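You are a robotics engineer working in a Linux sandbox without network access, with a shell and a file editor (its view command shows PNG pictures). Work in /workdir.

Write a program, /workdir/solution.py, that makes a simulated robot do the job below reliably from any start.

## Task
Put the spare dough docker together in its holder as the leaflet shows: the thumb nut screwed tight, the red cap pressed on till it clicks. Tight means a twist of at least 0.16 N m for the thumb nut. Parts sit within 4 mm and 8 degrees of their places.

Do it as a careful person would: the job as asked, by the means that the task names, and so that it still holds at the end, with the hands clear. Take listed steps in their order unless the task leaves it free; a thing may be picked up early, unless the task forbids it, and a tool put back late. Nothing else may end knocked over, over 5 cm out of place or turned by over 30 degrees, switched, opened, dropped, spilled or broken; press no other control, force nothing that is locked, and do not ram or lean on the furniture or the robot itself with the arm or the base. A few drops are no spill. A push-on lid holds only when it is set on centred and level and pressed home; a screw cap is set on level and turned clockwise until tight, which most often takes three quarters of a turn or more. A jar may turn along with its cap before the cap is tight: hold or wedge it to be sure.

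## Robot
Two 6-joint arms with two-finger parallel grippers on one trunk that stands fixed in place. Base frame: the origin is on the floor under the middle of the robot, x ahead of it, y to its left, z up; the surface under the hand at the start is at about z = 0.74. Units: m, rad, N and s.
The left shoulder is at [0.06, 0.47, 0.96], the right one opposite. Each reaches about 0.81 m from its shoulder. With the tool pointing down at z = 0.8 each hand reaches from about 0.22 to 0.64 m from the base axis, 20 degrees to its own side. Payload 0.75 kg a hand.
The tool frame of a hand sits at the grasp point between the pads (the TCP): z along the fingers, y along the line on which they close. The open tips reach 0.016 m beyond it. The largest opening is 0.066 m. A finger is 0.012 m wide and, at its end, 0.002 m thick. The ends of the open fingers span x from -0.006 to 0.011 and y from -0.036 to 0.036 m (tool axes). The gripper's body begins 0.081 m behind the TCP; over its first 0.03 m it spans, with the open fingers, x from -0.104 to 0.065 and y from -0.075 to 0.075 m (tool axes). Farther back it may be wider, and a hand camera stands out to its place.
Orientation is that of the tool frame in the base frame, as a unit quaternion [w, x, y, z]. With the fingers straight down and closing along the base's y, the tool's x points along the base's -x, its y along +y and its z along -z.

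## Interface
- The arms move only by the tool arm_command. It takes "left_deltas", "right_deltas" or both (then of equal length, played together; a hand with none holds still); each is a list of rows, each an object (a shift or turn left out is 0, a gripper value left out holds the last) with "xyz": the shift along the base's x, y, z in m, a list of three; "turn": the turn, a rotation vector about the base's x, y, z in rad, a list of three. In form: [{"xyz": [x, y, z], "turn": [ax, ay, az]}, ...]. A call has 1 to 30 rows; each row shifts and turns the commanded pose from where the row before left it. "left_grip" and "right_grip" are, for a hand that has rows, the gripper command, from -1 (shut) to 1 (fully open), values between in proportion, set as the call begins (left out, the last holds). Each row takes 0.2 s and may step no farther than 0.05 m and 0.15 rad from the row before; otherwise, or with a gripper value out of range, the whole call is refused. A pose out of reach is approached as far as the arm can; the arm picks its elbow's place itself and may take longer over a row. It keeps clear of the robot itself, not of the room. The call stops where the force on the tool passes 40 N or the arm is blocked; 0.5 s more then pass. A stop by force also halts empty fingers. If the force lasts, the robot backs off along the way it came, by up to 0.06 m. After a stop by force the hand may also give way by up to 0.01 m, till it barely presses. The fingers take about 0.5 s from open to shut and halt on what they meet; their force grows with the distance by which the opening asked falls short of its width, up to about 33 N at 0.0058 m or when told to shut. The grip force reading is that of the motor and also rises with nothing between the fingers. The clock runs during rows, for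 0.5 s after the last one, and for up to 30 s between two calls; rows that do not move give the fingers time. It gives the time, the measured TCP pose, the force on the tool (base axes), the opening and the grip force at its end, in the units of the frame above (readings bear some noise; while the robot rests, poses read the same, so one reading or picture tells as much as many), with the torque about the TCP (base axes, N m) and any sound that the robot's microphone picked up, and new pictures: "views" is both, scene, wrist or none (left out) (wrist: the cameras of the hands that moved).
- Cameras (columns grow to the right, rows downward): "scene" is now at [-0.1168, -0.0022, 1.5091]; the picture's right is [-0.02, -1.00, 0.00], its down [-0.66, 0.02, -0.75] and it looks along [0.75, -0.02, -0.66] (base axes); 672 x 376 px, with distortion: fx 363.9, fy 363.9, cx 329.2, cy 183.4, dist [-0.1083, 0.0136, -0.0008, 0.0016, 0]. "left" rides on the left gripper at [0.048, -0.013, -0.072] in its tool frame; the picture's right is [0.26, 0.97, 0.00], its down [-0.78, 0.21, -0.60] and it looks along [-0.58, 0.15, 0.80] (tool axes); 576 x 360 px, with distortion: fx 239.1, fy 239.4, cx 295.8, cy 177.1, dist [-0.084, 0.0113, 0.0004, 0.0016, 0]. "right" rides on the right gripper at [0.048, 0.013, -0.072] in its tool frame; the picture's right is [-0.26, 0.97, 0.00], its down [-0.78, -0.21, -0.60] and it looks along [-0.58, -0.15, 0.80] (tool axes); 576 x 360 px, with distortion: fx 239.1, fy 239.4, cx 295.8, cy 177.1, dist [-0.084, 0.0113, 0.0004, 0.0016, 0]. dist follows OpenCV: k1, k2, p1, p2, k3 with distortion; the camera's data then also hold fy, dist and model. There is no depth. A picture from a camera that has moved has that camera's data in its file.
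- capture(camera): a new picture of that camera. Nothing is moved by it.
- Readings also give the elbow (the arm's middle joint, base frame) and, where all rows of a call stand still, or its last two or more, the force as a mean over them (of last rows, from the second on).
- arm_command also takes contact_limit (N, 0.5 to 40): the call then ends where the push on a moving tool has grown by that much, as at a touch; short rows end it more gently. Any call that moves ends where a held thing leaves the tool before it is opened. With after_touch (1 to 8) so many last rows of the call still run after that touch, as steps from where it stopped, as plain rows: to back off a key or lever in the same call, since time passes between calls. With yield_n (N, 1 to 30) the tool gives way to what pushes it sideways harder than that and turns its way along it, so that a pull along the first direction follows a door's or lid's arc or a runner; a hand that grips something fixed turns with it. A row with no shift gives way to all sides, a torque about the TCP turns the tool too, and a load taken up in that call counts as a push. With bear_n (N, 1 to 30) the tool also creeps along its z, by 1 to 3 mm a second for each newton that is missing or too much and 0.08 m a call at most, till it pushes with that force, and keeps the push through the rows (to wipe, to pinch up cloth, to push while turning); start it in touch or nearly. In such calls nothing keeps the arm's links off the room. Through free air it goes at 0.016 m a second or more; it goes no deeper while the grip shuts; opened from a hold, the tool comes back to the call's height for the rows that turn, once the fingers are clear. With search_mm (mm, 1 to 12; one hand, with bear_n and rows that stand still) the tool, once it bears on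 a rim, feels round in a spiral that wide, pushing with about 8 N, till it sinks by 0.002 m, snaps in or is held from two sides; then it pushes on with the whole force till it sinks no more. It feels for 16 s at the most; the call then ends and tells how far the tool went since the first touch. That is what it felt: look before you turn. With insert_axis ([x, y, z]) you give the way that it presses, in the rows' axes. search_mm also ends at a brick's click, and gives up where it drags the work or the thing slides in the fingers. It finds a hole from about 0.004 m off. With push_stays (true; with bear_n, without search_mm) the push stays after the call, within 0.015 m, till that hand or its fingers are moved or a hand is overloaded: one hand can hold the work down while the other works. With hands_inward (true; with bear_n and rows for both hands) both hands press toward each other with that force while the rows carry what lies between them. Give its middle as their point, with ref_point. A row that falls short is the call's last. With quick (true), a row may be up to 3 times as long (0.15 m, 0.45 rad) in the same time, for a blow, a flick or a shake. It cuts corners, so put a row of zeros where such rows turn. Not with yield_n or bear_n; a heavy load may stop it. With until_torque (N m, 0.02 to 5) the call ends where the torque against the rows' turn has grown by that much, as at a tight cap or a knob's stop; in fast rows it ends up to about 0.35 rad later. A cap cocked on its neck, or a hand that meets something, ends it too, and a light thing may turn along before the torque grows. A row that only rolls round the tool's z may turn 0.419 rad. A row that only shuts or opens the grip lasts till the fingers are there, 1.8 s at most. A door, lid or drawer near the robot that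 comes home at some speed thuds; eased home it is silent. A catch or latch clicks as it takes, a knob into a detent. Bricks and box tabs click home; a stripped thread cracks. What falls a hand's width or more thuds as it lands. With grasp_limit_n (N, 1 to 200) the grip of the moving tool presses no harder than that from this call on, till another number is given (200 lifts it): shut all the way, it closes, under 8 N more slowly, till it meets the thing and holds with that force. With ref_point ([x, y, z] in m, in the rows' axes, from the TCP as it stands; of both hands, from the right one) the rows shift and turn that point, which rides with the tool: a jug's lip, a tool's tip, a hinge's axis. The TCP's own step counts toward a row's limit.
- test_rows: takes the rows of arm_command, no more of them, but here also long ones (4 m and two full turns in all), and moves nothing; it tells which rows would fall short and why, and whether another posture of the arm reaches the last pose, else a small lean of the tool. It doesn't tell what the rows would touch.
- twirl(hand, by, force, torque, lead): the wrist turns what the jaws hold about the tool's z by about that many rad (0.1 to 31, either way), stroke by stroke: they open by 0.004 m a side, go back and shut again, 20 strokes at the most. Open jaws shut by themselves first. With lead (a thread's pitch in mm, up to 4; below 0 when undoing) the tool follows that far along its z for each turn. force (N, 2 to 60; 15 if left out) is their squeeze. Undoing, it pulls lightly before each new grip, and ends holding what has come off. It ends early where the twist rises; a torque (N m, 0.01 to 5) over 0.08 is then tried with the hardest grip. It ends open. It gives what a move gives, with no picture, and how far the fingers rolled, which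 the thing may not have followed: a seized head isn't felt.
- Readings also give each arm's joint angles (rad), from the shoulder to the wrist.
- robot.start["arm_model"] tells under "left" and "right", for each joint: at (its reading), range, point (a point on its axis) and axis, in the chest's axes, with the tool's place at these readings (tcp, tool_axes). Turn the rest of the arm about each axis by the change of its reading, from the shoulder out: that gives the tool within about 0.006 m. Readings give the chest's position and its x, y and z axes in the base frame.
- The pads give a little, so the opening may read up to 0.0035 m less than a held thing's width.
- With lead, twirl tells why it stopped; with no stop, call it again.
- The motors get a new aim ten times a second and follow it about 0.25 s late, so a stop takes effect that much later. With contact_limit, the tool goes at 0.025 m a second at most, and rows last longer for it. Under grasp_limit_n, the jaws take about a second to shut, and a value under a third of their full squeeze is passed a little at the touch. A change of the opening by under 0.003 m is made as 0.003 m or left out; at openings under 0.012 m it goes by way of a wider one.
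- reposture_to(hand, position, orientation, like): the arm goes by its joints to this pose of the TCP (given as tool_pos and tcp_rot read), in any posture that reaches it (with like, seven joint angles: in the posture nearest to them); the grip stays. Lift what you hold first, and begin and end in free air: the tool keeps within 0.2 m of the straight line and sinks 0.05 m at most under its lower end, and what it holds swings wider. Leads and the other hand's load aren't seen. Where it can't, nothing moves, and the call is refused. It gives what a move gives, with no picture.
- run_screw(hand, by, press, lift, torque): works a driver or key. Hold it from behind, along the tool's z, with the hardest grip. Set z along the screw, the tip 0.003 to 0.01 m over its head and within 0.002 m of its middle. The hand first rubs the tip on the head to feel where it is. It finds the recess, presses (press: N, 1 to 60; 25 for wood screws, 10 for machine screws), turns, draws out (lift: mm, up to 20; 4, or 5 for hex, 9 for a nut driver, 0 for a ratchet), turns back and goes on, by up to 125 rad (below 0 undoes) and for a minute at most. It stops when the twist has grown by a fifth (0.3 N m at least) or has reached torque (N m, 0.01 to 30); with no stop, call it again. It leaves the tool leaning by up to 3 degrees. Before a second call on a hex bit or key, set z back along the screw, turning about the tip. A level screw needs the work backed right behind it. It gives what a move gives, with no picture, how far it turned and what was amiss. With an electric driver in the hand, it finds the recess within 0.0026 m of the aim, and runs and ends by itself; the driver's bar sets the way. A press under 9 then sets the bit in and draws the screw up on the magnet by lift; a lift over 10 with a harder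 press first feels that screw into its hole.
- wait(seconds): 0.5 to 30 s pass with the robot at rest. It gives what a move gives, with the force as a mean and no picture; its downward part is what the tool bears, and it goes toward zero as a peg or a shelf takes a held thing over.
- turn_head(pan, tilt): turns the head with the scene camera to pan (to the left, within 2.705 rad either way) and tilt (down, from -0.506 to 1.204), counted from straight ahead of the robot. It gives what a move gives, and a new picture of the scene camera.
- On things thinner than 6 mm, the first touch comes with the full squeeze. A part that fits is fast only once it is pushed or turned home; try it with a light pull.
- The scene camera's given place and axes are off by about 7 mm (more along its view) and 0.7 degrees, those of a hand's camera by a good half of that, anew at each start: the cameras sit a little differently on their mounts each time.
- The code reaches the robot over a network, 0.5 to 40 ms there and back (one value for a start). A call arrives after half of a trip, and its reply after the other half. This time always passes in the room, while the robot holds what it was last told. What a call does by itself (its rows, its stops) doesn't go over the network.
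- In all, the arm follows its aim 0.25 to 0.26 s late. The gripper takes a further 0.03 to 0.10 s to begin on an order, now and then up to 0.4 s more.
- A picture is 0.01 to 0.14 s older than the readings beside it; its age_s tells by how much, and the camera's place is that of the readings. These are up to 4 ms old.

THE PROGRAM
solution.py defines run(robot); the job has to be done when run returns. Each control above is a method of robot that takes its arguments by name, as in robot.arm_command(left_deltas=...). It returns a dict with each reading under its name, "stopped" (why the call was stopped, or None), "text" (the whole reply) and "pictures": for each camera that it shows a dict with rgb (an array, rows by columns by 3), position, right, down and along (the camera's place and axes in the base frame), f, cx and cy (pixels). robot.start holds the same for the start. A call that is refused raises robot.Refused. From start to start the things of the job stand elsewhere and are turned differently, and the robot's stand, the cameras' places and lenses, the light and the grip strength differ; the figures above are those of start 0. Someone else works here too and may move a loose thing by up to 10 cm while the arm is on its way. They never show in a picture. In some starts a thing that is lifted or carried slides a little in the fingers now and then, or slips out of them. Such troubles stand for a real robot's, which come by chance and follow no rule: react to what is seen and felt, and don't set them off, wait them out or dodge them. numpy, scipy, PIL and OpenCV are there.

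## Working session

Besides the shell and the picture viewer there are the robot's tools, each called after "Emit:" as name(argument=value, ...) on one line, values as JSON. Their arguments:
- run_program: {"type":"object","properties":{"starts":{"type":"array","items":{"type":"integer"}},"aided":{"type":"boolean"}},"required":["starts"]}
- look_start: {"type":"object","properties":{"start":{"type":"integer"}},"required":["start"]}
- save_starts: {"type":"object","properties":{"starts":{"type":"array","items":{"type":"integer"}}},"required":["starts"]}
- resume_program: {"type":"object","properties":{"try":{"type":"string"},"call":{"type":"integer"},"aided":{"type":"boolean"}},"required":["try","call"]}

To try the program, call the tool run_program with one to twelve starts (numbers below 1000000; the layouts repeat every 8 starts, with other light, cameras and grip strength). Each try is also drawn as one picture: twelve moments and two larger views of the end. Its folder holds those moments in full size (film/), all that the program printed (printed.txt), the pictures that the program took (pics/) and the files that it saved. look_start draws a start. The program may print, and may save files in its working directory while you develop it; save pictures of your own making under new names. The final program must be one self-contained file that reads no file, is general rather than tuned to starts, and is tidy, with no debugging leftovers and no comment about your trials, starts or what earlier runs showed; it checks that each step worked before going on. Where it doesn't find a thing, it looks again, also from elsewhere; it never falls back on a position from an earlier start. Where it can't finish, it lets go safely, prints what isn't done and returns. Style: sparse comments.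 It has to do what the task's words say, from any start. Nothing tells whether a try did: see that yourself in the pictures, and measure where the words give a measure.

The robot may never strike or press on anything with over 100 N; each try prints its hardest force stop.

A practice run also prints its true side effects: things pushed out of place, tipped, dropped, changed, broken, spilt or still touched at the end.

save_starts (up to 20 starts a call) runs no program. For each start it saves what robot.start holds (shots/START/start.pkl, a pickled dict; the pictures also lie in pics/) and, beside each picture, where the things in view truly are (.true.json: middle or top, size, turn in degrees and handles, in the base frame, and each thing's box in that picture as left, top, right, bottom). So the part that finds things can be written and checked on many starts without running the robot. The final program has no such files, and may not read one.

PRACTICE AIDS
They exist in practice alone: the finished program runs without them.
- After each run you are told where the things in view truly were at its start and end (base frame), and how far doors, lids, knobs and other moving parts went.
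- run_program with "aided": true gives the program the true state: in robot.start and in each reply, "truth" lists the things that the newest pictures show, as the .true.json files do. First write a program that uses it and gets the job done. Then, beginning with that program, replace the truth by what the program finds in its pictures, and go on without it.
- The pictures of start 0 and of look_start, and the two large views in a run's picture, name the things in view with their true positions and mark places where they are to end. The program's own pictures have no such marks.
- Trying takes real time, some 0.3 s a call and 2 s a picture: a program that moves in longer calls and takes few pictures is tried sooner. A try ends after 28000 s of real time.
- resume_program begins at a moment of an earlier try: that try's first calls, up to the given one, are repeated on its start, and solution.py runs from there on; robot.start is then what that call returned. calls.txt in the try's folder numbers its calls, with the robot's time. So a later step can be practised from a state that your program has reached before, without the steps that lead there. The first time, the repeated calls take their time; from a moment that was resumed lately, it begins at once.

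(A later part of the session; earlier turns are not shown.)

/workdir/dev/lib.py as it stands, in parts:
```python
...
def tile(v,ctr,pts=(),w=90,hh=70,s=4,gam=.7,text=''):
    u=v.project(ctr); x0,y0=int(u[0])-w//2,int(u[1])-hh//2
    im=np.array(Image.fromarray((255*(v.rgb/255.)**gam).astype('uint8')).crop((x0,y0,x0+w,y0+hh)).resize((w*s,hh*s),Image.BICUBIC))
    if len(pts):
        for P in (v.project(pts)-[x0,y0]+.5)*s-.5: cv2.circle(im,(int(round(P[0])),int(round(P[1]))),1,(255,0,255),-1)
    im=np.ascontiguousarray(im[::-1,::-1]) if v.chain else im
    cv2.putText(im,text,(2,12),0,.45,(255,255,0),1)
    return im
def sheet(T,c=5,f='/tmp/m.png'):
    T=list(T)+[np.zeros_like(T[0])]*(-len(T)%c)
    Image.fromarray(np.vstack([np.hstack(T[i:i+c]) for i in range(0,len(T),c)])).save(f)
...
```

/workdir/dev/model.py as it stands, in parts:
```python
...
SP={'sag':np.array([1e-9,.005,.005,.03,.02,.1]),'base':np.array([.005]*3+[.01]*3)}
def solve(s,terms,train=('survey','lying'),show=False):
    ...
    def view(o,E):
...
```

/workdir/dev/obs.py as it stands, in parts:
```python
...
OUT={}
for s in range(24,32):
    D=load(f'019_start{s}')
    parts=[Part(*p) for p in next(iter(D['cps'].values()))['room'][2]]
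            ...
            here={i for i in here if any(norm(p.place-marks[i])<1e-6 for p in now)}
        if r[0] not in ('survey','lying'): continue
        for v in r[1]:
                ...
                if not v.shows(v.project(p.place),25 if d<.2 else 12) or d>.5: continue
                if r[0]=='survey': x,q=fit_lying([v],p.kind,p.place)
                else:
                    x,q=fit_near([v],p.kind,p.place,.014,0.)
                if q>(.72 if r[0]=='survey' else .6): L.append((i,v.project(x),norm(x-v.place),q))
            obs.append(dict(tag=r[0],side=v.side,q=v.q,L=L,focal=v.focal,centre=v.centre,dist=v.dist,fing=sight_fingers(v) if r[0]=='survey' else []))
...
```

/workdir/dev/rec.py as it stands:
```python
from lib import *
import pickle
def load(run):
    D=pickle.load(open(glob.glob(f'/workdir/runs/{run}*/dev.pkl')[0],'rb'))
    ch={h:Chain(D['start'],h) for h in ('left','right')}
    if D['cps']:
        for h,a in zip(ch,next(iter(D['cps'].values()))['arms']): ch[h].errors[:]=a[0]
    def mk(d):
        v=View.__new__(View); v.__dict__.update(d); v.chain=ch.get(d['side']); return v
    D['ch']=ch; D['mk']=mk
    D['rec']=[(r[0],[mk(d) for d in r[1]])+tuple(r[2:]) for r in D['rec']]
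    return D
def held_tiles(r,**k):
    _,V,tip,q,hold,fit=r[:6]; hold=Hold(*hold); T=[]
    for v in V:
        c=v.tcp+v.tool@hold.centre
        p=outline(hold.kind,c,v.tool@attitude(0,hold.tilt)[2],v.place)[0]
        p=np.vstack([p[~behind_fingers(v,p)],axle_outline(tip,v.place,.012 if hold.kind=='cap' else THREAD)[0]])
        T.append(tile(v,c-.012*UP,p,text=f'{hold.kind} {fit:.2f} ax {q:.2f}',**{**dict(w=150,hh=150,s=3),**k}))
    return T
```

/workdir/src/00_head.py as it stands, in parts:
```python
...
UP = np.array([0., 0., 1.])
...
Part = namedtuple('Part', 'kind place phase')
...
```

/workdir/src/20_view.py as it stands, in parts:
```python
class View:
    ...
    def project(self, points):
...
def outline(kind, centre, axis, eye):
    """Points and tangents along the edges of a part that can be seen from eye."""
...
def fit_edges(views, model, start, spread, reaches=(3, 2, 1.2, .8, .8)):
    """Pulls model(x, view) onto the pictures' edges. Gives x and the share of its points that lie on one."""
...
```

```bash
cd /workdir; for s in 24 26 27 28 29 31; do echo "## $s"; grep -v "^ *$" runs/020_start$s/printed.txt | sed 's/lying #[0-9]* //; s/ yaw [-0-9.]* tilt 0//; s/  */ /g' | cut -c1-130| head -22; done
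```

```text
## 24
stock [2, 6, 5, 1, 1] tip [538.3 -67.9 924. ] 0.1
 cal [ 0.9 0.1 -0. -3. -0.6 -1.4 -0.4 0.1 -0.2] [-1.5 -2.8 -0.7]
 cal [ 0.3 0.1 -0.1 -0.2 -1. 4. 0.4 -0.2 0.2] [ 1.8 -0.3 -4.4]
== 0 bush call 49 t 48 real 43
spacer right [ 550.3 -139. 744.3] d[-0.7 -0.2 -0.2] ph 0.0 q 0.84 yaw 15 clr 4 T[-2.3 -2. -0.3]
spacer right [ 537.9 -206.1 744.4] d[-0.1 -0.5 -0.1] ph 0.0 q 0.80 yaw 0 clr 4 T[-2.9 -0.9 -0.4]
cap right [ 550.9 -297.1 747.3] d[-0. 0.1 -0.7] ph 0.0 q 0.71 yaw -0 clr 4 T[-3.9 -1.9 0.7]
spacer right [ 593. -272.7 744.4] d[-0.4 -0.2 -0.1] ph 0.0 q 0.86 yaw 0 clr 4 T[-3. -1.3 -0.4]
spacer right [ 483.3 -124. 744.2] d[ 0.4 -0.2 -0.3] ph 0.0 q 0.87 yaw 0 clr 4 T[-3.3 -1. -0.2]
spacer right [ 522.6 -359.1 744. ] d[ 0.3 -0.6 -0.5] ph 0.0 q 0.87 yaw 0 clr 4 T[-4.6 -1.9 0. ]
wheel left [527.9 23.5 743.4] d[ 0.6 0.1 -1.6] ph 0.2 q 0.66 yaw -19 clr 4 T[-2.9 -2.5 1.6]
wheel left [603.3 239.9 744. ] d[ 0.9 0.6 -1. ] ph 0.4 q 0.56 yaw 2 clr 1 T[-3.3 -2.9 1. ]
wheel left [566.4 136.7 743.6] d[ 1.4 0.3 -1.4] ph 0.4 q 0.61 yaw 4 clr 4 T[-3.4 -2.7 1.4]
bush right [ 610.6 -227.4 743.7] d[-0.6 -1.6 -0.8] ph 0.0 q 0.85 yaw -15 clr 3 T[-3.6 -0.6 0.3]
nut right [ 359.2 -299.1 746. ] d[ 0.3 -0.7 -0. ] ph 0.0 q 0.80 yaw 0 clr 4 T[-3.2 -0.9 0. ]
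wheel left [424.2 51.1 744.3] d[ 0.4 -0.3 -0.7] ph 0.1 q 0.68 yaw -8 clr 4 T[-3.2 -1.1 0.7]
wheel left [423.9 159.7 744.2] d[ 0.9 -0.4 -0.8] ph 0.2 q 0.62 yaw -3 clr 4 T[-2.9 -1.7 0.8]
wheel left [478. 256.4 744. ] d[ 1.4 0.9 -1. ] ph 0.4 q 0.57 yaw 10 clr 4 T[-3. -2.4 1. ]
bush right [ 668.7 -127.5 744.1] d[ 0.6 0.2 -0.4] ph 0.0 q 0.81 yaw 30 clr -1 T[-3.7 -1.5 -0.1]
DONE calls 202 clock 215.1 real 173
## 26
stock [2, 6, 5, 1, 1] tip [539.1 33.3 924. ] 0.5
 cal [-0.4 -0. -0. -0.4 0.4 -1.6 -0.1 -0.6 -0.4] [ 4.2 -4.2 -4.4]
 cal [ 2.4 0.6 -0.7 -5.8 -1.4 3.2 -0.1 -0.5 0.3] [-0.7 1.8 -0.5]
== 0 bush call 49 t 48 real 50
spacer right [447.7 -44.4 743.6] d[ 0.1 0.5 -0.9] ph 0.0 q 0.87 yaw -0 clr 4 T[-3.7 -2.6 0.4]
spacer right [518.4 -47.7 743.7] d[-0.7 -0.6 -0.8] ph 0.0 q 0.86 yaw 15 clr 4 T[-3.4 -2.3 0.3]
spacer left [427.2 -96. 744.6] d[-0. 0.7 0.1] ph 0.0 q 0.84 yaw 15 clr 4 T[-4.2 -3. -0.6]
spacer right [ 536.7 -293.6 743.1] d[ 0.4 0.4 -1.4] ph 0.0 q 0.86 yaw -0 clr 4 T[-7.7 -2.4 0.9]
spacer right [ 545.6 -198.2 743.5] d[-0. 0.3 -1. ] ph 0.0 q 0.86 yaw -0 clr 4 T[-5.6 -2.8 0.5]
cap right [ 663.1 -303.1 749.5] d[11.5 7. 1.5] ph 0.0 q 0.04 yaw 15 clr 4 T[ 24.9 -54.9 -1.5]
nut left [ 367. -182.2 746.4] d[-0.2 1.1 0.4] ph 0.0 q 0.86 yaw -0 clr 4 T[-5. -2.8 -0.4]
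bush right [657.2 -94.7 743.3] d[-1. -1. -1.2] ph 0.0 q 0.87 yaw 0 clr 4 T[-4.2 -3.3 0.7]
bush left [469.7 32.3 745.2] d[-0.8 1.1 0.7] ph 0.0 q 0.85 yaw 15 clr 4 T[-2.7 -3.3 -1.2]
wheel right [451.9 154.3 744.1] d[ 0.3 -0.8 -0.9] ph -0.2 q 0.57 yaw -3 clr 4 T[-2.9 -2.3 0.9]
wheel left [683.1 202.5 745. ] d[ 0.2 -0.3 0. ] ph 0.2 q 0.70 yaw -23 clr 4 T[-3.1 -4.5 -0. ]
wheel left [469.6 253.9 744.5] d[ 1.3 -0.5 -0.5] ph -0.1 q 0.71 yaw -9 clr 2 T[-2.6 -2.9 0.5]
wheel left [614.2 331.3 744.9] d[ 0.5 0.1 -0.1] ph -0.1 q 0.57 yaw 10 clr 4 T[-1.2 -5.3 0.1]
wheel left [589.3 203.5 744.6] d[ 0.8 0. -0.4] ph 0.4 q 0.68 yaw 13 clr 1 T[-3.3 -4.5 0.4]
wheel left [406.4 366.1 744.5] d[ 1.4 -0.1 -0.5] ph 0.3 q 0.57 yaw 5 clr 4 T[-1.4 -3.1 0.5]
DONE calls 205 clock 233.3 real 192
## 27
stock [2, 6, 5, 1, 1] tip [529.1 38.3 924. ] 1.1
 cal [-0.4 0.3 0.1 -1.6 3.5 0.9 -0.1 -0.5 -0.3] [-2.8 -5.6 -2.4]
 cal [ 1.8 0.4 -0.2 -2.1 -1.4 -1.2 0.1 -0.4 0.1] [ 5.2 0.7 -5. ]
== 0 bush call 49 t 48 real 50
spacer right [481.5 -46.8 742.3] d[ 0.4 1.9 -2.2] ph 0.0 q 0.87 yaw -15 clr 4 T[ 3.5 -9.2 1.7]
spacer right [ 582.4 -185.5 741.5] d[ 1.2 0.7 -3. ] ph 0.0 q 0.88 yaw 15 clr 4 T[ 0.6 -10.5 2.5]
spacer right [421.4 -48.9 742.4] d[-0.3 1.6 -2.1] ph 0.0 q 0.88 yaw -0 clr 4 T[ 4.6 -8.1 1.6]
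spacer right [ 488. -109.2 741.9] d[ 0.3 1.6 -2.6] ph 0.0 q 0.89 yaw -0 clr 4 T[ 2. -8.8 2.1]
cap right [ 555.3 -136.9 745.1] d[ 0.6 1.6 -2.9] ph 0.0 q 0.68 yaw -15 clr 4 T[ 1.7 -10.1 2.9]
spacer left [ 396.3 -183.2 745.4] d[0. 0.4 0.9] ph 0.0 q 0.64 yaw -0 clr 4 T[ 0.7 -5.8 -1.4]
nut right [ 525.9 -230. 742.7] d[ 1.3 1.2 -3.3] ph 0.0 q 0.83 yaw -0 clr 4 T[ -0.9 -10. 3.3]
bush right [ 661.2 -157.8 741.5] d[ 1.1 1.1 -3. ] ph 0.0 q 0.87 yaw 15 clr 4 T[ 1.8 -12.2 2.5]
wheel left [625.1 207.5 743.1] d[-2.5 0.2 -1.9] ph 0.6 q 0.47 yaw -2 clr 4 T[ 12.9 -10.5 1.9]
wheel left [412. 132.4 743. ] d[ 1.4 -2.1 -2. ] ph 0.2 q 0.59 yaw -13 clr 4 T[ 7. -4.4 2. ]
wheel left [437.3 265.5 741.6] d[ 2.4 -1.8 -3.4] ph -0.1 q 0.57 yaw 10 clr 1 T[ 8.7 -4.5 3.4]
wheel left [574.2 391.2 742.4] d[-0.7 0. -2.6] ph 0.2 q 0.30 yaw 8 clr 4 T[14.8 -9.2 2.6]
wheel left [506. 145.5 742.1] d[ 2.1 -2. -2.9] ph -0.3 q 0.58 yaw 5 clr 4 T[ 6. -6.5 2.9]
wheel left [352.3 284.4 741.7] d[ 2.7 -2.2 -3.3] ph 0.2 q 0.58 yaw 5 clr 4 T[ 8.7 -3.4 3.3]
bush right [522. -18.6 742.1] d[-0. 1.4 -2.4] ph 0.0 q 0.84 yaw 30 clr 0 T[ 5. -10.4 1.9]
DONE calls 202 clock 220.7 real 187
## 28
stock [2, 6, 5, 1, 1] tip [528.4 -73.5 924. ] -0.6
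 cal [ 1.9 0. 0. -4.3 0.6 -0.5 -0.4 -0.3 -0.5] [-0.7 1.7 4.1]
 cal [ 0.3 -0.1 0.5 -2.1 2.1 2.2 0.4 -0.4 0.2] [ 0.9 -1.3 -3.2]
== 0 bush call 49 t 48 real 44
cap right [ 680.9 -237.9 747.8] d[ 1.9 3.3 -0.2] ph 0.0 q 0.77 yaw 15 clr 4 T[6.1 1.9 0.2]
spacer right [460.8 -87.8 745.1] d[0.4 0.8 0.6] ph 0.0 q 0.85 yaw -0 clr 4 T[ 7.2 1.8 -1.1]
spacer right [ 508.8 -201.1 744.1] d[ 0.3 0.9 -0.4] ph 0.0 q 0.68 yaw -0 clr 4 T[ 8.2 3.1 -0.1]
spacer right [ 387.2 -200.6 744.3] d[ 0.4 1.2 -0.2] ph 0.0 q 0.86 yaw -0 clr 4 T[ 7.8 1.6 -0.3]
spacer right [ 459.2 -275.9 742.9] d[ 1.5 1.6 -1.6] ph 0.0 q 0.89 yaw -0 clr 4 T[7.8 1.9 1.1]
nut right [ 568.4 -329.2 744.3] d[ 1. 1. -1.7] ph 0.0 q 0.81 yaw -0 clr 4 T[8.6 4.2 1.7]
spacer right [ 658.4 -160.6 745.9] d[0.8 2.2 1.4] ph 0.0 q 0.88 yaw 15 clr 0 T[ 7.6 2.6 -1.9]
bush right [ 570.1 -227.1 743.7] d[ 0.8 1. -0.8] ph 0.0 q 0.85 yaw -0 clr 4 T[7.9 4.1 0.3]
bush right [ 600.3 -148.6 745.1] d[0.8 2.1 0.6] ph 0.0 q 0.85 yaw 30 clr 4 T[ 6.7 2.6 -1.1]
wheel left [520.9 106.3 745.4] d[-1. -1.2 0.4] ph 0.3 q 0.61 yaw -19 clr 4 T[ 6.1 3.7 -0.4]
wheel left [666.5 90.8 745.4] d[ 0.4 -0.7 0.4] ph 0.5 q 0.62 yaw 8 clr 4 T[ 4.5 4.2 -0.4]
wheel left [422.5 45.3 745.7] d[0.4 0.1 0.7] ph -0.0 q 0.61 yaw -1 clr 4 T[ 5.5 1.7 -0.7]
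wheel left [421.8 130.8 745.4] d[ 1. -0.4 0.4] ph 0.1 q 0.62 yaw 2 clr 4 T[ 4.2 1.2 -0.4]
wheel left [604.3 234. 745.2] d[1.2 0.2 0.2] ph 0.2 q 0.57 yaw 3 clr 4 T[ 2.7 3. -0.2]
wheel left [470.9 273.1 744.9] d[ 1.5 -0.3 -0.1] ph 0.4 q 0.57 yaw -1 clr 4 T[2.1 1.9 0.1]
DONE calls 199 clock 212.4 real 173
## 29
stock [2, 6, 5, 1, 1] tip [539.6 -65.4 924. ] 0.3
 cal [-0.2 0.1 -0.2 -0.7 0.6 -1.5 -0.3 -0.1 -0.4] [ 5.4 -0.4 -0.9]
 cal [-0.6 -0.2 -0.1 3. -1.4 0.8 -0.4 -0.3 0.3] [-1.3 -4.1 4.9]
== 0 bush call 49 t 48 real 49
spacer right [ 530.5 -133.4 745.2] d[-1.3 -0.5 0.7] ph 0.0 q 0.84 yaw 15 clr 3 T[-3.5 -4.6 -1.2]
spacer right [ 482.2 -178.8 744.9] d[-0.2 -0.5 0.4] ph 0.0 q 0.82 yaw 0 clr 4 T[-4.2 -4.2 -0.9]
spacer right [ 568. -233. 745.3] d[-0.1 -0.5 0.8] ph 0.0 q 0.85 yaw 0 clr 4 T[-5. -4. -1.3]
spacer right [ 641.5 -265.1 745.7] d[-1.2 -1.5 1.2] ph 0.0 q 0.85 yaw -15 clr 4 T[-4.5 -3.9 -1.7]
cap right [ 661.4 -373.7 749.3] d[-2. -0.4 1.3] ph 0.0 q 0.75 yaw -15 clr 4 T[-5.4 -3.3 -1.3]
spacer right [ 517.8 -335.6 746.2] d[-1.2 -0.6 1.7] ph 0.0 q 0.74 yaw 0 clr 4 T[-4.8 -3.4 -2.2]
bush right [ 618.3 -193.2 745.1] d[-1.7 0.3 0.6] ph 0.0 q 0.79 yaw 15 clr 4 T[-3.3 -4.8 -1.1]
wheel left [522.6 31.1 743.6] d[ 1.1 0.2 -1.4] ph -0.1 q 0.64 yaw 27 clr 4 T[-4.6 -4.1 1.4]
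nut right [ 604.2 -436.7 748.2] d[-1.1 -0.1 2.2] ph 0.0 q 0.71 yaw -0 clr 4 T[-5.2 -4.3 -2.2]
bush right [ 700.3 -252.9 745.8] d[-1.4 0.3 1.3] ph 0.0 q 0.85 yaw -15 clr 4 T[-5.3 -5.1 -1.8]
wheel right [455. 130.8 743.2] d[ 1.6 2.1 -1.8] ph 0.1 q 0.64 yaw -5 clr 4 T[-4. -5.8 1.8]
wheel left [543.8 268.9 745.9] d[-0.2 -0.3 0.9] ph 0.2 q 0.59 yaw -10 clr 4 T[-0.8 -3.9 -0.9]
wheel left [394.7 230.2 745.4] d[-0. -0. 0.4] ph -0.1 q 0.55 yaw -9 clr 4 T[-1.7 -3.2 -0.4]
wheel left [547.8 161.6 745.6] d[0.2 0.2 0.6] ph -0.0 q 0.64 yaw -3 clr 4 T[-2.8 -4.6 -0.6]
wheel right [403.8 -56.7 743.9] d[-0.2 1.5 -1.1] ph 0.2 q 0.63 yaw 15 clr 4 T[-3.8 -5.3 1.1]
DONE calls 202 clock 221.2 real 183
## 31
stock [2, 6, 5, 1, 1] tip [536.3 27. 924. ] -0.2
 cal [-0.7 -0.5 0.5 2.8 -0.7 3.7 0.3 -0.3 -0.1] [ 3.2 -0.5 -5. ]
 cal [ 0.3 0.2 -0.1 -1.5 -0. -2.5 0.2 0. -0.1] [ 5.6 2.4 -8.4]
== 0 bush call 49 t 48 real 51
spacer right [454.3 -45.9 743.7] d[ 1.2 0.3 -0.8] ph 0.0 q 0.82 yaw 0 clr 4 T[-1.3 1.9 0.3]
spacer right [ 537.8 -104.7 743.9] d[ 0.4 1. -0.5] ph 0.0 q 0.89 yaw -15 clr 4 T[-0.8 1.7 0.1]
spacer right [ 424.2 -167.7 743.4] d[ 1.2 0.8 -1.1] ph 0.0 q 0.89 yaw -15 clr 4 T[-1.2 1.7 0.6]
spacer right [421.5 -89.4 743.5] d[ 1.2 0.5 -1. ] ph 0.0 q 0.86 yaw 0 clr 2 T[-1.5 1.4 0.5]
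nut right [ 448.8 -280.8 744.8] d[ 1.2 -0.3 -1.2] ph 0.0 q 0.82 yaw 0 clr 4 T[-0.8 1.8 1.2]
cap right [ 547.7 -271.8 746. ] d[ 2.4 0.8 -2. ] ph 0.0 q 0.97 yaw 15 clr 4 T[-2.7 1.8 2. ]
spacer right [ 374.8 -163.7 743.9] d[ 0.7 -0.1 -0.6] ph 0.0 q 0.89 yaw 0 clr 4 T[-0.8 1.7 0.1]
bush right [ 592.8 -198.9 743.5] d[ 0.3 1.2 -1. ] ph 0.0 q 0.87 yaw -15 clr 4 T[-0.8 1.9 0.5]
bush right [599.9 -70.7 744.2] d[ 0.5 0.4 -0.3] ph 0.0 q 0.88 yaw 15 clr 4 T[-0.9 2.7 -0.2]
wheel left [545. 230.2 746.4] d[-0.7 0.4 1.4] ph 0.1 q 0.61 yaw -3 clr 4 T[-1. 2.8 -1.4]
wheel left [441.7 73.3 745.1] d[0.5 0.6 0.1] ph -0.1 q 0.66 yaw 2 clr 4 T[-1.7 1.7 -0.1]
wheel left [453. 179.9 746. ] d[-0.5 0.3 1. ] ph -0.2 q 0.54 yaw -2 clr 4 T[-1. 2.1 -1. ]
wheel left [607.3 371. 747.1] d[-0.4 0.3 2.1] ph -0.4 q 0.53 yaw 4 clr 4 T[-1.3 2. -2.1]
wheel left [653.3 114.9 745.4] d[1.2 0.8 0.4] ph 1.1 q 0.70 yaw -16 clr 4 T[-2.3 3.1 -0.4]
wheel left [460.3 342.2 746.5] d[-0.4 0. 1.5] ph 0.0 q 0.62 yaw 3 clr 4 T[-1.3 2.8 -1.5]
DONE calls 199 clock 214.5 real 182
```

```bash
cd /workdir; sed -i "s/for s in range(24,32):/for s in (24,26,27,28,29,31):/; s/019_start/020_start/; s/if r\[0\] not in ('survey','lying')/if r[0] not in ('survey','lying','low')/; s/if r\[0\]=='survey': x,q=fit_lying/if r[0]!='lying': x,q=fit_lying/; s/if q>(.72 if r\[0\]=='survey' else .6)/if q>(.72 if r[0]!='lying' else .6)/; s/,.014,0.)/,.008,0.)/" dev/obs.py; time python3 dev/obs.py; cat > /tmp/a.py <<'E'
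import sys; sys.path.insert(0,'/workdir/dev')
from model import *
for train in (('survey',),('survey','low'),('survey','low','lying')):
    print(train,' | '.join(solve(s,B,train) for s in (24,26,27,28,29,31)),flush=True)
E
time python3 /tmp/a.py
```

```text
24 48 223
26 48 208
27 48 209
28 48 233
29 48 199
31 48 252
('survey',) 0.27/0.72 0.88/1.42 0.88/1.89 | 0.22/0.50 0.84/1.63 0.93/1.95 | 0.33/0.81 1.18/1.58 2.12/3.40 | 0.30/1.02 0.92/1.68 1.45/3.39 | 0.25/0.58 0.73/1.38 1.35/3.22 | 0.28/0.83 0.81/1.81 1.32/2.97
('survey', 'low') 0.33/0.72 0.23/0.44 0.44/1.11 | 0.28/0.55 0.43/1.37 0.76/1.74 | 0.35/0.81 0.64/1.32 1.99/3.43 | 0.37/1.11 0.52/1.25 1.24/3.44 | 0.32/0.78 0.30/0.87 1.41/3.14 | 0.34/0.98 0.26/0.56 0.97/2.58
('survey', 'low', 'lying') 0.35/0.88 0.34/0.64 0.31/0.87 | 0.32/0.81 0.39/1.42 0.34/0.97 | 0.52/1.04 0.79/1.42 0.71/2.87 | 0.40/1.55 0.76/1.45 0.42/1.33 | 0.40/1.00 0.48/0.98 0.50/1.68 | 0.43/1.07 0.29/0.53 0.45/1.72
real	0m25.321s
user	0m22.773s
sys	0m1.038s

real	0m9.402s
user	0m13.661s
sys	0m0.097s
```

```bash
cd /workdir; cat > /tmp/a.py <<'E'
import sys; sys.path.insert(0,'/workdir/dev')
from model import *
for extra in ([],['sag'],['gain'],['harm'],['len'],['base'],['f','cxy','k1'],['back'],['sag','base'],['sag','gain'],['sag','len'],['sag','back'],['sag','f','cxy','k1']):
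    print(f'{str(extra):28}',' | '.join(solve(s,B+extra,('survey','low','lying')) for s in (24,27,28,29,31)),flush=True)
E
time python3 /tmp/a.py
```

```text
[]                           0.35/0.88 0.34/0.64 0.31/0.87 | 0.52/1.04 0.79/1.42 0.71/2.87 | 0.40/1.55 0.76/1.45 0.42/1.33 | 0.40/1.00 0.48/0.98 0.50/1.68 | 0.43/1.07 0.29/0.53 0.45/1.72
['sag']                      0.32/0.74 0.27/0.54 0.32/0.88 | 0.33/1.13 0.40/1.46 0.46/2.26 | 0.37/1.14 0.56/1.43 0.39/1.11 | 0.34/0.79 0.26/0.52 0.50/1.49 | 0.37/0.95 0.30/0.50 0.40/1.42
['gain']                     0.31/0.72 0.21/0.54 0.31/0.94 | 0.43/1.04 0.70/1.24 0.50/1.94 | 0.39/1.03 0.51/1.33 0.38/1.08 | 0.32/0.87 0.23/0.43 0.46/1.61 | 0.39/1.11 0.24/0.54 0.42/1.45
['harm']                     0.23/0.59 0.16/0.37 0.30/0.93 | 0.35/0.75 0.19/1.48 0.46/2.07 | 0.35/0.97 0.42/1.28 0.35/1.07 | 0.25/0.72 0.26/0.49 0.44/1.30 | 0.31/0.62 0.19/0.45 0.39/1.32
['len']                      0.37/0.72 0.24/0.56 0.30/0.87 | 0.47/1.04 0.40/1.48 0.56/2.12 | 0.37/0.99 0.57/1.11 0.40/1.14 | 0.32/0.82 0.20/0.55 0.46/1.67 | 0.39/1.14 0.24/0.67 0.40/1.45
['base']                     0.33/0.71 0.24/0.51 0.30/0.85 | 0.40/0.82 0.30/0.65 0.31/1.71 | 0.35/0.71 0.36/0.74 0.31/1.08 | 0.23/0.45 0.25/0.59 0.26/0.85 | 0.29/0.59 0.16/0.26 0.28/1.05
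['f', 'cxy', 'k1']           0.34/0.76 0.29/0.45 0.31/0.85 | 0.50/0.88 0.72/1.46 0.64/2.85 | 0.45/1.30 0.54/1.48 0.39/1.25 | 0.38/0.93 0.48/0.94 0.43/1.67 | 0.37/0.90 0.22/0.62 0.38/1.65
['back']                     0.38/0.79 0.30/0.52 0.30/0.93 | 0.49/0.95 0.78/1.17 0.70/2.78 | 0.39/1.54 0.54/1.38 0.43/1.30 | 0.39/0.96 0.44/0.73 0.46/1.67 | 0.37/1.10 0.23/0.47 0.42/1.72
['sag', 'base']              0.29/0.66 0.20/0.47 0.28/0.88 | 0.35/0.77 0.23/0.69 0.33/1.88 | 0.29/0.69 0.31/0.79 0.30/0.88 | 0.19/0.43 0.25/0.65 0.26/0.81 | 0.25/0.50 0.14/0.28 0.29/0.99
['sag', 'gain']              0.27/0.66 0.16/0.42 0.28/0.88 | 0.35/0.99 0.43/1.45 0.42/2.12 | 0.35/1.03 0.44/1.40 0.34/1.12 | 0.31/0.67 0.18/0.42 0.51/1.46 | 0.34/0.78 0.18/0.46 0.37/1.40
['sag', 'len']               0.33/0.67 0.22/0.43 0.29/0.90 | 0.38/1.06 0.36/1.74 0.46/2.34 | 0.34/0.96 0.55/1.25 0.38/1.16 | 0.31/0.80 0.23/0.39 0.46/1.60 | 0.38/0.86 0.24/0.43 0.37/1.40
['sag', 'back']              0.32/0.67 0.25/0.56 0.29/0.89 | 0.31/0.88 0.41/1.28 0.50/2.50 | 0.32/1.10 0.51/1.13 0.40/1.16 | 0.29/0.84 0.24/0.45 0.51/1.47 | 0.35/0.81 0.20/0.37 0.39/1.41
['sag', 'f', 'cxy', 'k1']    0.32/0.62 0.23/0.43 0.28/0.74 | 0.35/0.89 0.44/1.30 0.48/2.48 | 0.32/1.10 0.48/1.49 0.37/1.14 | 0.31/0.77 0.29/0.63 0.46/1.37 | 0.34/0.78 0.20/0.41 0.36/1.33
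real	1m29.472s
user	1m51.269s
sys	0m0.317s
```

```bash
cd /workdir; cat > /tmp/a.py <<'E'
import sys; sys.path.insert(0,'/workdir/dev')
from model import *
A=('survey','low','lying')
for s in (24,26,27,28,29,31): print(s,solve(s,B+['base'],A,True))
for extra in (['base','harm'],['base','gain'],['base','len'],['base','f','cxy','k1'],['base','back'],['base','harm','sag','len']):
    print(f'{str(extra):28}',' | '.join(solve(s,B+extra,A) for s in (24,27,28,29,31)),flush=True)
for extra in (['base'],['base','sag'],['base','harm']):
  for train in (A[:1],A[:2]):
    print(f'{str(extra):18}',len(train),' | '.join(solve(s,B+extra,train) for s in (24,27,28,29,31)),flush=True)
E
time python3 /tmp/a.py
```

```text
    {'off': [13.9, 0.5, -2.1, -53.3, -6.6, -24.5], 'base': [-0.2, -1.2, -1.2, 1.1, -0.7, -0.9]}
    {'off': [3.9, 1.0, -3.8, -4.3, -14.9, 71.6], 'base': [0.1, 1.1, -0.3, -1.1, 0.2, 0.2]}
24 0.33/0.71 0.24/0.51 0.30/0.85
    {'off': [-5.5, -0.2, 1.6, -7.7, 7.6, -26.4], 'base': [0.9, -1.3, 0.6, -0.5, 0.6, 0.3]}
    {'off': [39.4, 4.6, -9.1, -101.0, -23.2, 57.4], 'base': [-0.1, 1.8, 0.1, -3.1, 1.0, 2.4]}
26 0.30/0.56 0.31/1.07 0.29/0.90
    {'off': [-5.9, -8.6, 7.5, -27.4, 58.6, 18.1], 'base': [-0.1, -1.4, 0.6, 14.1, 0.5, 0.2]}
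    {'off': [26.9, 1.4, 1.7, -36.0, -25.9, -20.4], 'base': [-0.7, 1.7, 1.7, -5.8, -1.4, 1.7]}
27 0.40/0.82 0.30/0.65 0.31/1.71
    {'off': [29.0, -0.0, -3.4, -75.9, 14.8, -9.8], 'base': [-0.4, -2.3, -0.9, 2.1, 1.4, -1.9]}
    {'off': [4.9, 6.2, 10.7, -36.9, 32.4, 39.5], 'base': [-0.2, 1.8, 2.1, -4.6, -8.5, 0.3]}
28 0.35/0.71 0.36/0.74 0.31/1.08
    {'off': [-2.1, 1.3, -8.9, -13.0, 14.6, -28.2], 'base': [0.3, 1.0, -0.3, -1.8, 4.4, 0.1]}
    {'off': [-9.1, -1.9, -4.8, 51.5, -20.5, 13.2], 'base': [0.5, -1.3, -0.5, 4.2, 3.0, -0.5]}
29 0.23/0.45 0.25/0.59 0.26/0.85
    {'off': [-11.7, -4.4, -3.0, 48.4, -5.4, 62.1], 'base': [0.2, 1.0, 0.3, -3.6, 6.9, 0.7]}
    {'off': [6.4, 1.2, 0.9, -26.0, -3.1, -43.0], 'base': [-0.2, -0.7, 0.1, -2.2, -2.0, 0.3]}
31 0.29/0.59 0.16/0.26 0.28/1.05
['base', 'harm']             0.24/0.52 0.16/0.36 0.28/0.87 | 0.26/0.64 0.15/0.32 0.29/1.57 | 0.28/0.61 0.24/0.48 0.29/0.73 | 0.18/0.39 0.19/0.41 0.24/0.69 | 0.24/0.53 0.15/0.31 0.28/0.92
['base', 'gain']             0.28/0.65 0.18/0.48 0.29/0.86 | 0.30/0.64 0.20/0.57 0.33/1.70 | 0.32/0.68 0.24/0.48 0.28/0.79 | 0.20/0.41 0.26/0.60 0.27/0.81 | 0.28/0.63 0.15/0.29 0.29/1.01
['base', 'len']              0.32/0.72 0.24/0.46 0.30/0.86 | 0.40/0.78 0.30/0.73 0.32/1.49 | 0.30/0.66 0.30/0.87 0.30/0.94 | 0.21/0.45 0.27/0.64 0.25/0.84 | 0.28/0.53 0.15/0.35 0.29/0.97
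['base', 'f', 'cxy', 'k1']   0.32/0.62 0.20/0.36 0.27/0.73 | 0.35/0.76 0.36/0.88 0.33/1.74 | 0.33/0.64 0.37/0.59 0.27/1.08 | 0.21/0.46 0.21/0.47 0.26/0.83 | 0.26/0.55 0.14/0.27 0.26/0.98
['base', 'back']             0.32/0.66 0.25/0.42 0.29/0.88 | 0.35/0.87 0.27/0.73 0.32/1.82 | 0.36/0.70 0.32/0.68 0.31/1.02 | 0.23/0.46 0.25/0.58 0.26/0.83 | 0.26/0.56 0.15/0.25 0.29/0.97
['base', 'harm', 'sag', 'len'] 0.22/0.54 0.14/0.33 0.26/0.84 | 0.21/0.55 0.15/0.26 0.29/1.82 | 0.23/0.55 0.23/0.36 0.27/0.73 | 0.17/0.37 0.17/0.38 0.23/0.70 | 0.18/0.52 0.14/0.24 0.27/0.84
['base']           1 0.22/0.52 0.43/1.23 0.71/2.00 | 0.19/0.45 1.19/1.72 1.37/3.01 | 0.26/0.56 0.53/0.97 0.97/2.49 | 0.19/0.36 0.44/0.91 0.86/2.21 | 0.19/0.41 0.64/0.92 0.85/1.84
['base']           2 0.30/0.56 0.18/0.58 0.69/1.33 | 0.25/0.59 0.40/0.90 0.82/2.42 | 0.30/0.54 0.35/0.64 0.83/2.16 | 0.22/0.41 0.24/0.48 0.50/1.38 | 0.21/0.46 0.15/0.50 0.36/1.40
['base', 'sag']    1 0.18/0.40 1.90/2.72 4.24/8.15 | 0.18/0.43 3.30/4.79 4.19/8.30 | 0.20/0.52 1.22/2.13 2.79/4.17 | 0.15/0.27 0.57/1.23 0.95/2.69 | 0.17/0.34 0.47/3.18 1.07/5.36
['base', 'sag']    2 0.24/0.47 0.15/0.33 1.07/2.06 | 0.23/0.53 0.29/0.84 0.60/3.06 | 0.23/0.56 0.27/0.41 0.83/2.03 | 0.18/0.33 0.16/0.34 0.84/1.96 | 0.18/0.40 0.13/0.32 0.69/1.59
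['base', 'harm']   1 0.11/0.25 2.64/4.46 3.79/9.09 | 0.12/0.35 0.75/1.59 2.35/5.86 | 0.13/0.30 1.81/2.31 2.73/8.11 | 0.11/0.20 2.35/3.39 5.24/9.11 | 0.14/0.27 1.34/3.64 3.74/6.47
['base', 'harm']   2 0.17/0.38 0.07/0.28 2.37/3.75 | 0.15/0.40 0.12/0.22 2.16/4.91 | 0.16/0.41 0.09/0.21 3.34/5.59 | 0.14/0.32 0.12/0.25 4.79/6.65 | 0.15/0.35 0.07/0.20 0.80/2.09
real	1m18.255s
user	1m39.444s
sys	0m0.245s
```

```bash
cd /workdir; cat > /tmp/a.py <<'E'
import sys; sys.path.insert(0,'/workdir/dev')
from model import *
import model
A=('survey','low','lying')
for name,sp in (('tilt .005',[1e-9]*3+[.005,.005,1e-9]),('tilt .01',[1e-9]*3+[.01,.01,1e-9]),('tilt+sh.001',[.001]*3+[.006,.006,1e-9]),('tilt+sh.002',[.002]*3+[.006,.006,1e-9])):
  SP['base']=np.array(sp)
  for train in (A[:1],A[:2]):
    print(f'{name:12}',len(train),' | '.join(solve(s,B+['base'],train) for s in (24,26,27,28,29,31)),flush=True)
E
time python3 /tmp/a.py
cat > /tmp/b.py <<'E'
import sys; sys.path.insert(0,'/workdir/dev')
from rec import *
T=[]
for s in (27,31,28):
    D=load(f'020_start{s}')
    for r in D['rec']:
        if r[0]=='lying':
            V=r[1]; part=Part(*r[2])
            fits=[fit_edges([v],lambda x,view: outline(part.kind,x,UP,view.place),part.place,[.001]*3,(2,1.2,.8,.8)) for v in V]
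            print(s,part.kind,f'{r[3]:.2f}',[f'{q:.2f} {(x-part.place)*1e3} px{v.project(x)-v.project(part.place)}' for v,(x,q) in zip(V,fits)])
            if part.kind=='wheel' and s==27: T+=[tile(v,part.place,outline('wheel',part.place,UP,v.place)[0],w=140,hh=90,s=3,text=f'{r[3]:.2f}') for v in V]
sheet(T,4)
E
python3 /tmp/b.py
```

```text
tilt .005    1 0.25/0.73 0.87/1.32 0.74/1.72 | 0.22/0.42 0.76/1.32 1.20/2.17 | 0.24/0.64 1.10/1.59 1.46/2.79 | 0.27/0.79 0.63/1.28 0.85/2.95 | 0.24/0.44 0.34/0.87 0.75/1.62 | 0.22/0.42 0.64/1.12 0.70/1.61
tilt .005    2 0.30/0.76 0.23/0.56 0.61/1.26 | 0.26/0.50 0.27/0.77 1.04/1.96 | 0.27/0.67 0.45/0.84 1.03/2.36 | 0.29/0.74 0.39/0.90 0.94/3.38 | 0.28/0.52 0.18/0.56 0.47/1.21 | 0.27/0.50 0.17/0.51 0.44/1.39
tilt .01     1 0.25/0.73 0.87/1.32 0.74/1.72 | 0.23/0.42 0.77/1.34 1.21/2.22 | 0.24/0.63 1.11/1.61 1.49/2.88 | 0.28/0.79 0.62/1.26 0.84/2.97 | 0.26/0.45 0.37/0.92 0.79/1.70 | 0.22/0.42 0.67/1.10 0.69/1.61
tilt .01     2 0.30/0.76 0.23/0.57 0.61/1.27 | 0.26/0.50 0.27/0.77 1.04/1.97 | 0.27/0.66 0.44/0.82 1.02/2.40 | 0.29/0.71 0.38/0.90 0.94/3.37 | 0.28/0.52 0.17/0.58 0.47/1.22 | 0.26/0.50 0.17/0.51 0.43/1.41
tilt+sh.001  1 0.21/0.50 0.60/1.22 0.68/1.82 | 0.17/0.47 0.75/1.32 1.11/2.18 | 0.20/0.52 1.17/1.70 1.34/3.05 | 0.24/0.61 0.58/0.99 0.89/2.49 | 0.20/0.35 0.41/0.85 0.77/1.90 | 0.19/0.41 0.65/0.97 0.75/1.73
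tilt+sh.001  2 0.32/0.58 0.19/0.57 0.66/1.19 | 0.22/0.49 0.22/0.79 0.85/1.78 | 0.25/0.59 0.47/0.86 0.82/2.34 | 0.27/0.57 0.40/0.65 0.79/2.26 | 0.22/0.43 0.25/0.51 0.49/1.37 | 0.22/0.48 0.15/0.50 0.34/1.41
tilt+sh.002  1 0.21/0.51 0.48/1.22 0.72/1.91 | 0.16/0.46 0.75/1.33 1.09/2.18 | 0.19/0.48 1.22/1.71 1.35/3.01 | 0.26/0.59 0.56/0.98 0.93/2.47 | 0.20/0.35 0.43/0.88 0.82/2.11 | 0.20/0.40 0.64/0.93 0.81/1.82
tilt+sh.002  2 0.32/0.57 0.18/0.58 0.67/1.29 | 0.22/0.50 0.22/0.82 0.81/1.83 | 0.24/0.59 0.43/0.86 0.80/2.41 | 0.28/0.55 0.37/0.64 0.82/2.13 | 0.22/0.42 0.25/0.50 0.49/1.38 | 0.22/0.47 0.14/0.49 0.36/1.41
27 spacer 0.87 ['0.86 [ 0.1   0.08 -0.21] px[-0.08 -0.27]', '0.89 [ 0.38  0.2  -0.05] px[0.14 0.33]']
27 spacer 0.88 ['0.90 [ 0.38  0.49 -0.2 ] px[0.07 0.14]', '0.89 [ 0.42  0.24 -0.36] px[-0.13 -0.14]']
27 spacer 0.88 ['0.88 [ 0.14  0.3  -0.12] px[0.1  0.06]', '0.89 [ 0.23  0.15 -0.2 ] px[-0.11 -0.08]']
27 spacer 0.89 ['0.88 [ 0.11  0.18 -0.17] px[ 0.03 -0.14]', '0.90 [ 0.22  0.11 -0.07] px[-0.04  0.13]']
27 cap 0.68 ['0.89 [ 0.99  0.83 -0.61] px[ 0.55 -0.08]', '0.93 [ 1.16  0.01 -0.84] px[-0.55 -0.34]']
27 spacer 0.64 ['0.88 [ 0.06 -0.76 -0.6 ] px[-0.26 -0.54]', '0.90 [ 0.62 -0.41  0.07] px[0.33 0.96]']
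27 nut 0.83 ['0.83 [ 0.13  0.15 -0.2 ] px[ 0.04 -0.22]', '0.83 [ 0.34  0.15 -0.07] px[0.08 0.22]']
27 bush 0.87 ['0.84 [ 0.56  0.78 -0.41] px[0.11 0.  ]', '0.89 [ 0.68  0.47 -0.57] px[-0.05 -0.22]']
27 wheel 0.47 ['0.51 [ 0.04 -0.2  -0.23] px[-0.22 -0.38]', '0.50 [-0.27 -0.15  0.16] px[-0.47 -0.04]']
27 wheel 0.59 ['0.68 [ 0.15 -1.05 -0.57] px[-0.65 -0.27]', '0.64 [ 0.75 -0.37 -0.49] px[0.6 0.1]']
27 wheel 0.57 ['0.53 [ 0.83 -0.39 -0.64] px[ 0.03 -0.06]', '0.79 [ 0.67  0.22 -0.28] px[0.56 0.32]']
27 wheel 0.30 ['0.39 [ 0.68 -0.33 -0.7 ] px[-0.35 -0.65]', '0.47 [ 1.07  0.29 -0.57] px[0.15 0.32]']
27 wheel 0.58 ['0.57 [ 0.56 -0.74 -0.69] px[-0.39 -0.43]', '0.68 [ 1.03  0.09 -0.48] px[0.86 0.32]']
27 wheel 0.58 ['0.51 [ 0.48 -0.49 -0.45] px[-0.3  -0.15]', '0.78 [ 0.67  0.12 -0.39] px[0.62 0.1 ]']
27 bush 0.84 ['0.85 [ 0.11  0.23 -0.04] px[-0.09  0.15]', '0.81 [ 0.06  0.22 -0.21] px[ 0.03 -0.19]']
31 spacer 0.82 ['0.88 [-0.01  0.1  -0.17] px[ 0.06 -0.28]', '0.91 [0.25 0.08 0.24] px[-0.05  0.68]']
31 spacer 0.89 ['0.88 [ 0.38  0.35 -0.26] px[ 0.22 -0.04]', '0.90 [ 0.52 -0.03 -0.29] px[-0.31  0.01]']
31 spacer 0.89 ['0.89 [-0.14 -0.07  0.15] px[0.07 0.11]', '0.93 [ 0.04 -0.01 -0.07] px[-0.06 -0.09]']
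31 spacer 0.86 ['0.92 [-0.05 -0.01  0.2 ] px[0.16 0.29]', '0.89 [ 0.13  0.04 -0.2 ] px[-0.15 -0.21]']
31 nut 0.82 ['0.83 [ 0.14  0.17 -0.14] px[ 0.11 -0.1 ]', '0.82 [ 0.12 -0.01 -0.02] px[-0.08  0.09]']
31 cap 0.97 ['1.00 [ 0.44  0.55 -0.22] px[0.22 0.09]', '1.00 [ 0.46  0.18 -0.42] px[-0.19 -0.28]']
31 spacer 0.89 ['0.97 [ 0.22  0.4  -0.02] px[0.26 0.33]', '0.91 [ 0.26  0.07 -0.27] px[-0.22 -0.21]']
31 bush 0.87 ['0.86 [ 0.4   0.23 -0.24] px[ 0.15 -0.04]', '0.88 [ 0.42 -0.03 -0.22] px[-0.11  0.03]']
31 bush 0.88 ['0.92 [ 0.15  0.55 -0.22] px[ 0.28 -0.06]', '0.90 [ 0.55  0.34 -0.24] px[-0.23  0.21]']
31 wheel 0.61 ['0.70 [ 0.58 -0.71 -0.12] px[-0.55  0.47]', '0.70 [ 0.18  0.   -0.16] px[ 0.16 -0.1 ]']
31 wheel 0.66 ['0.72 [ 0.25 -0.58 -0.24] px[-0.34  0.07]', '0.70 [ 0.57  0.03 -0.33] px[ 0.74 -0.01]']
31 wheel 0.54 ['0.71 [ 0.46 -0.98 -0.17] px[-0.85  0.44]', '0.67 [ 0.36  0.18 -0.22] px[ 0.69 -0.05]']
31 wheel 0.53 ['0.67 [ 0.57 -0.51 -0.01] px[-0.86  0.41]', '0.63 [ 0.44  0.38 -0.31] px[0.76 0.04]']
31 wheel 0.70 ['0.75 [ 0.08 -0.76 -0.28] px[-0.71 -0.18]', '0.80 [ 0.36 -0.05 -0.13] px[0.33 0.15]']
31 wheel 0.62 ['0.68 [ 0.4  -0.38 -0.12] px[-0.48  0.17]', '0.66 [-0.06  0.14 -0.02] px[ 0.27 -0.07]']
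28 cap 0.77 ['0.96 [ 0.61  0.87 -0.43] px[ 0.34 -0.1 ]', '0.98 [ 0.82  0.26 -0.52] px[-0.41 -0.1 ]']
28 spacer 0.85 ['0.85 [-0.02  0.02 -0.11] px[ 0.   -0.23]', '0.89 [0.13 0.05 0.1 ] px[-0.02  0.33]']
28 spacer 0.68 ['0.89 [ 0.2   0.34 -0.41] px[ 0.16 -0.5 ]', '0.88 [0.67 0.11 0.14] px[-0.18  1.  ]']
28 spacer 0.86 ['0.88 [ 0.16  0.29 -0.28] px[ 0.1  -0.27]', '0.90 [ 0.66  0.28 -0.22] px[-0.21  0.35]']
28 spacer 0.89 ['0.88 [-0.15 -0.13  0.13] px[-0.03  0.05]', '0.90 [ 0.14  0.05 -0.11] px[-0.02 -0.05]']
28 nut 0.81 ['0.81 [ 0.18  0.14 -0.22] px[ 0.04 -0.24]', '0.80 [ 0.23 -0.05  0.08] px[-0.1   0.41]']
28 spacer 0.88 ['0.89 [ 0.18  0.38 -0.3 ] px[ 0.12 -0.27]', '0.89 [0.27 0.02 0.01] px[-0.22  0.3 ]']
28 bush 0.85 ['0.89 [ 0.28  0.31 -0.32] px[ 0.12 -0.27]', '0.86 [0.4  0.06 0.08] px[-0.04  0.59]']
28 bush 0.85 ['0.84 [ 0.07  0.53 -0.29] px[ 0.22 -0.18]', '0.82 [0.29 0.12 0.01] px[-0.27  0.34]']
28 wheel 0.61 ['0.64 [-0.11 -0.46 -0.13] px[-0.59 -0.13]', '0.71 [ 0.31 -0.16 -0.21] px[0.33 0.01]']
28 wheel 0.62 ['0.67 [ 0.26 -0.45 -0.07] px[-0.57  0.18]', '0.63 [ 0.3   0.12 -0.24] px[ 0.45 -0.11]']
28 wheel 0.61 ['0.66 [ 0.06 -0.55 -0.24] px[-0.48 -0.12]', '0.68 [ 0.38 -0.03 -0.17] px[0.47 0.09]']
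28 wheel 0.62 ['0.64 [ 0.08 -0.48 -0.33] px[-0.45 -0.4 ]', '0.70 [0.18 0.01 0.06] px[0.17 0.32]']
28 wheel 0.57 ['0.64 [ 0.34 -0.37 -0.11] px[-0.39  0.19]', '0.64 [ 0.32  0.22 -0.28] px[ 0.64 -0.12]']
28 wheel 0.57 ['0.59 [ 0.25 -0.39 -0.06] px[-0.47  0.21]', '0.62 [ 0.14  0.06 -0.19] px[ 0.26 -0.19]']
real	0m21.236s
user	0m33.790s
sys	0m0.142s
```

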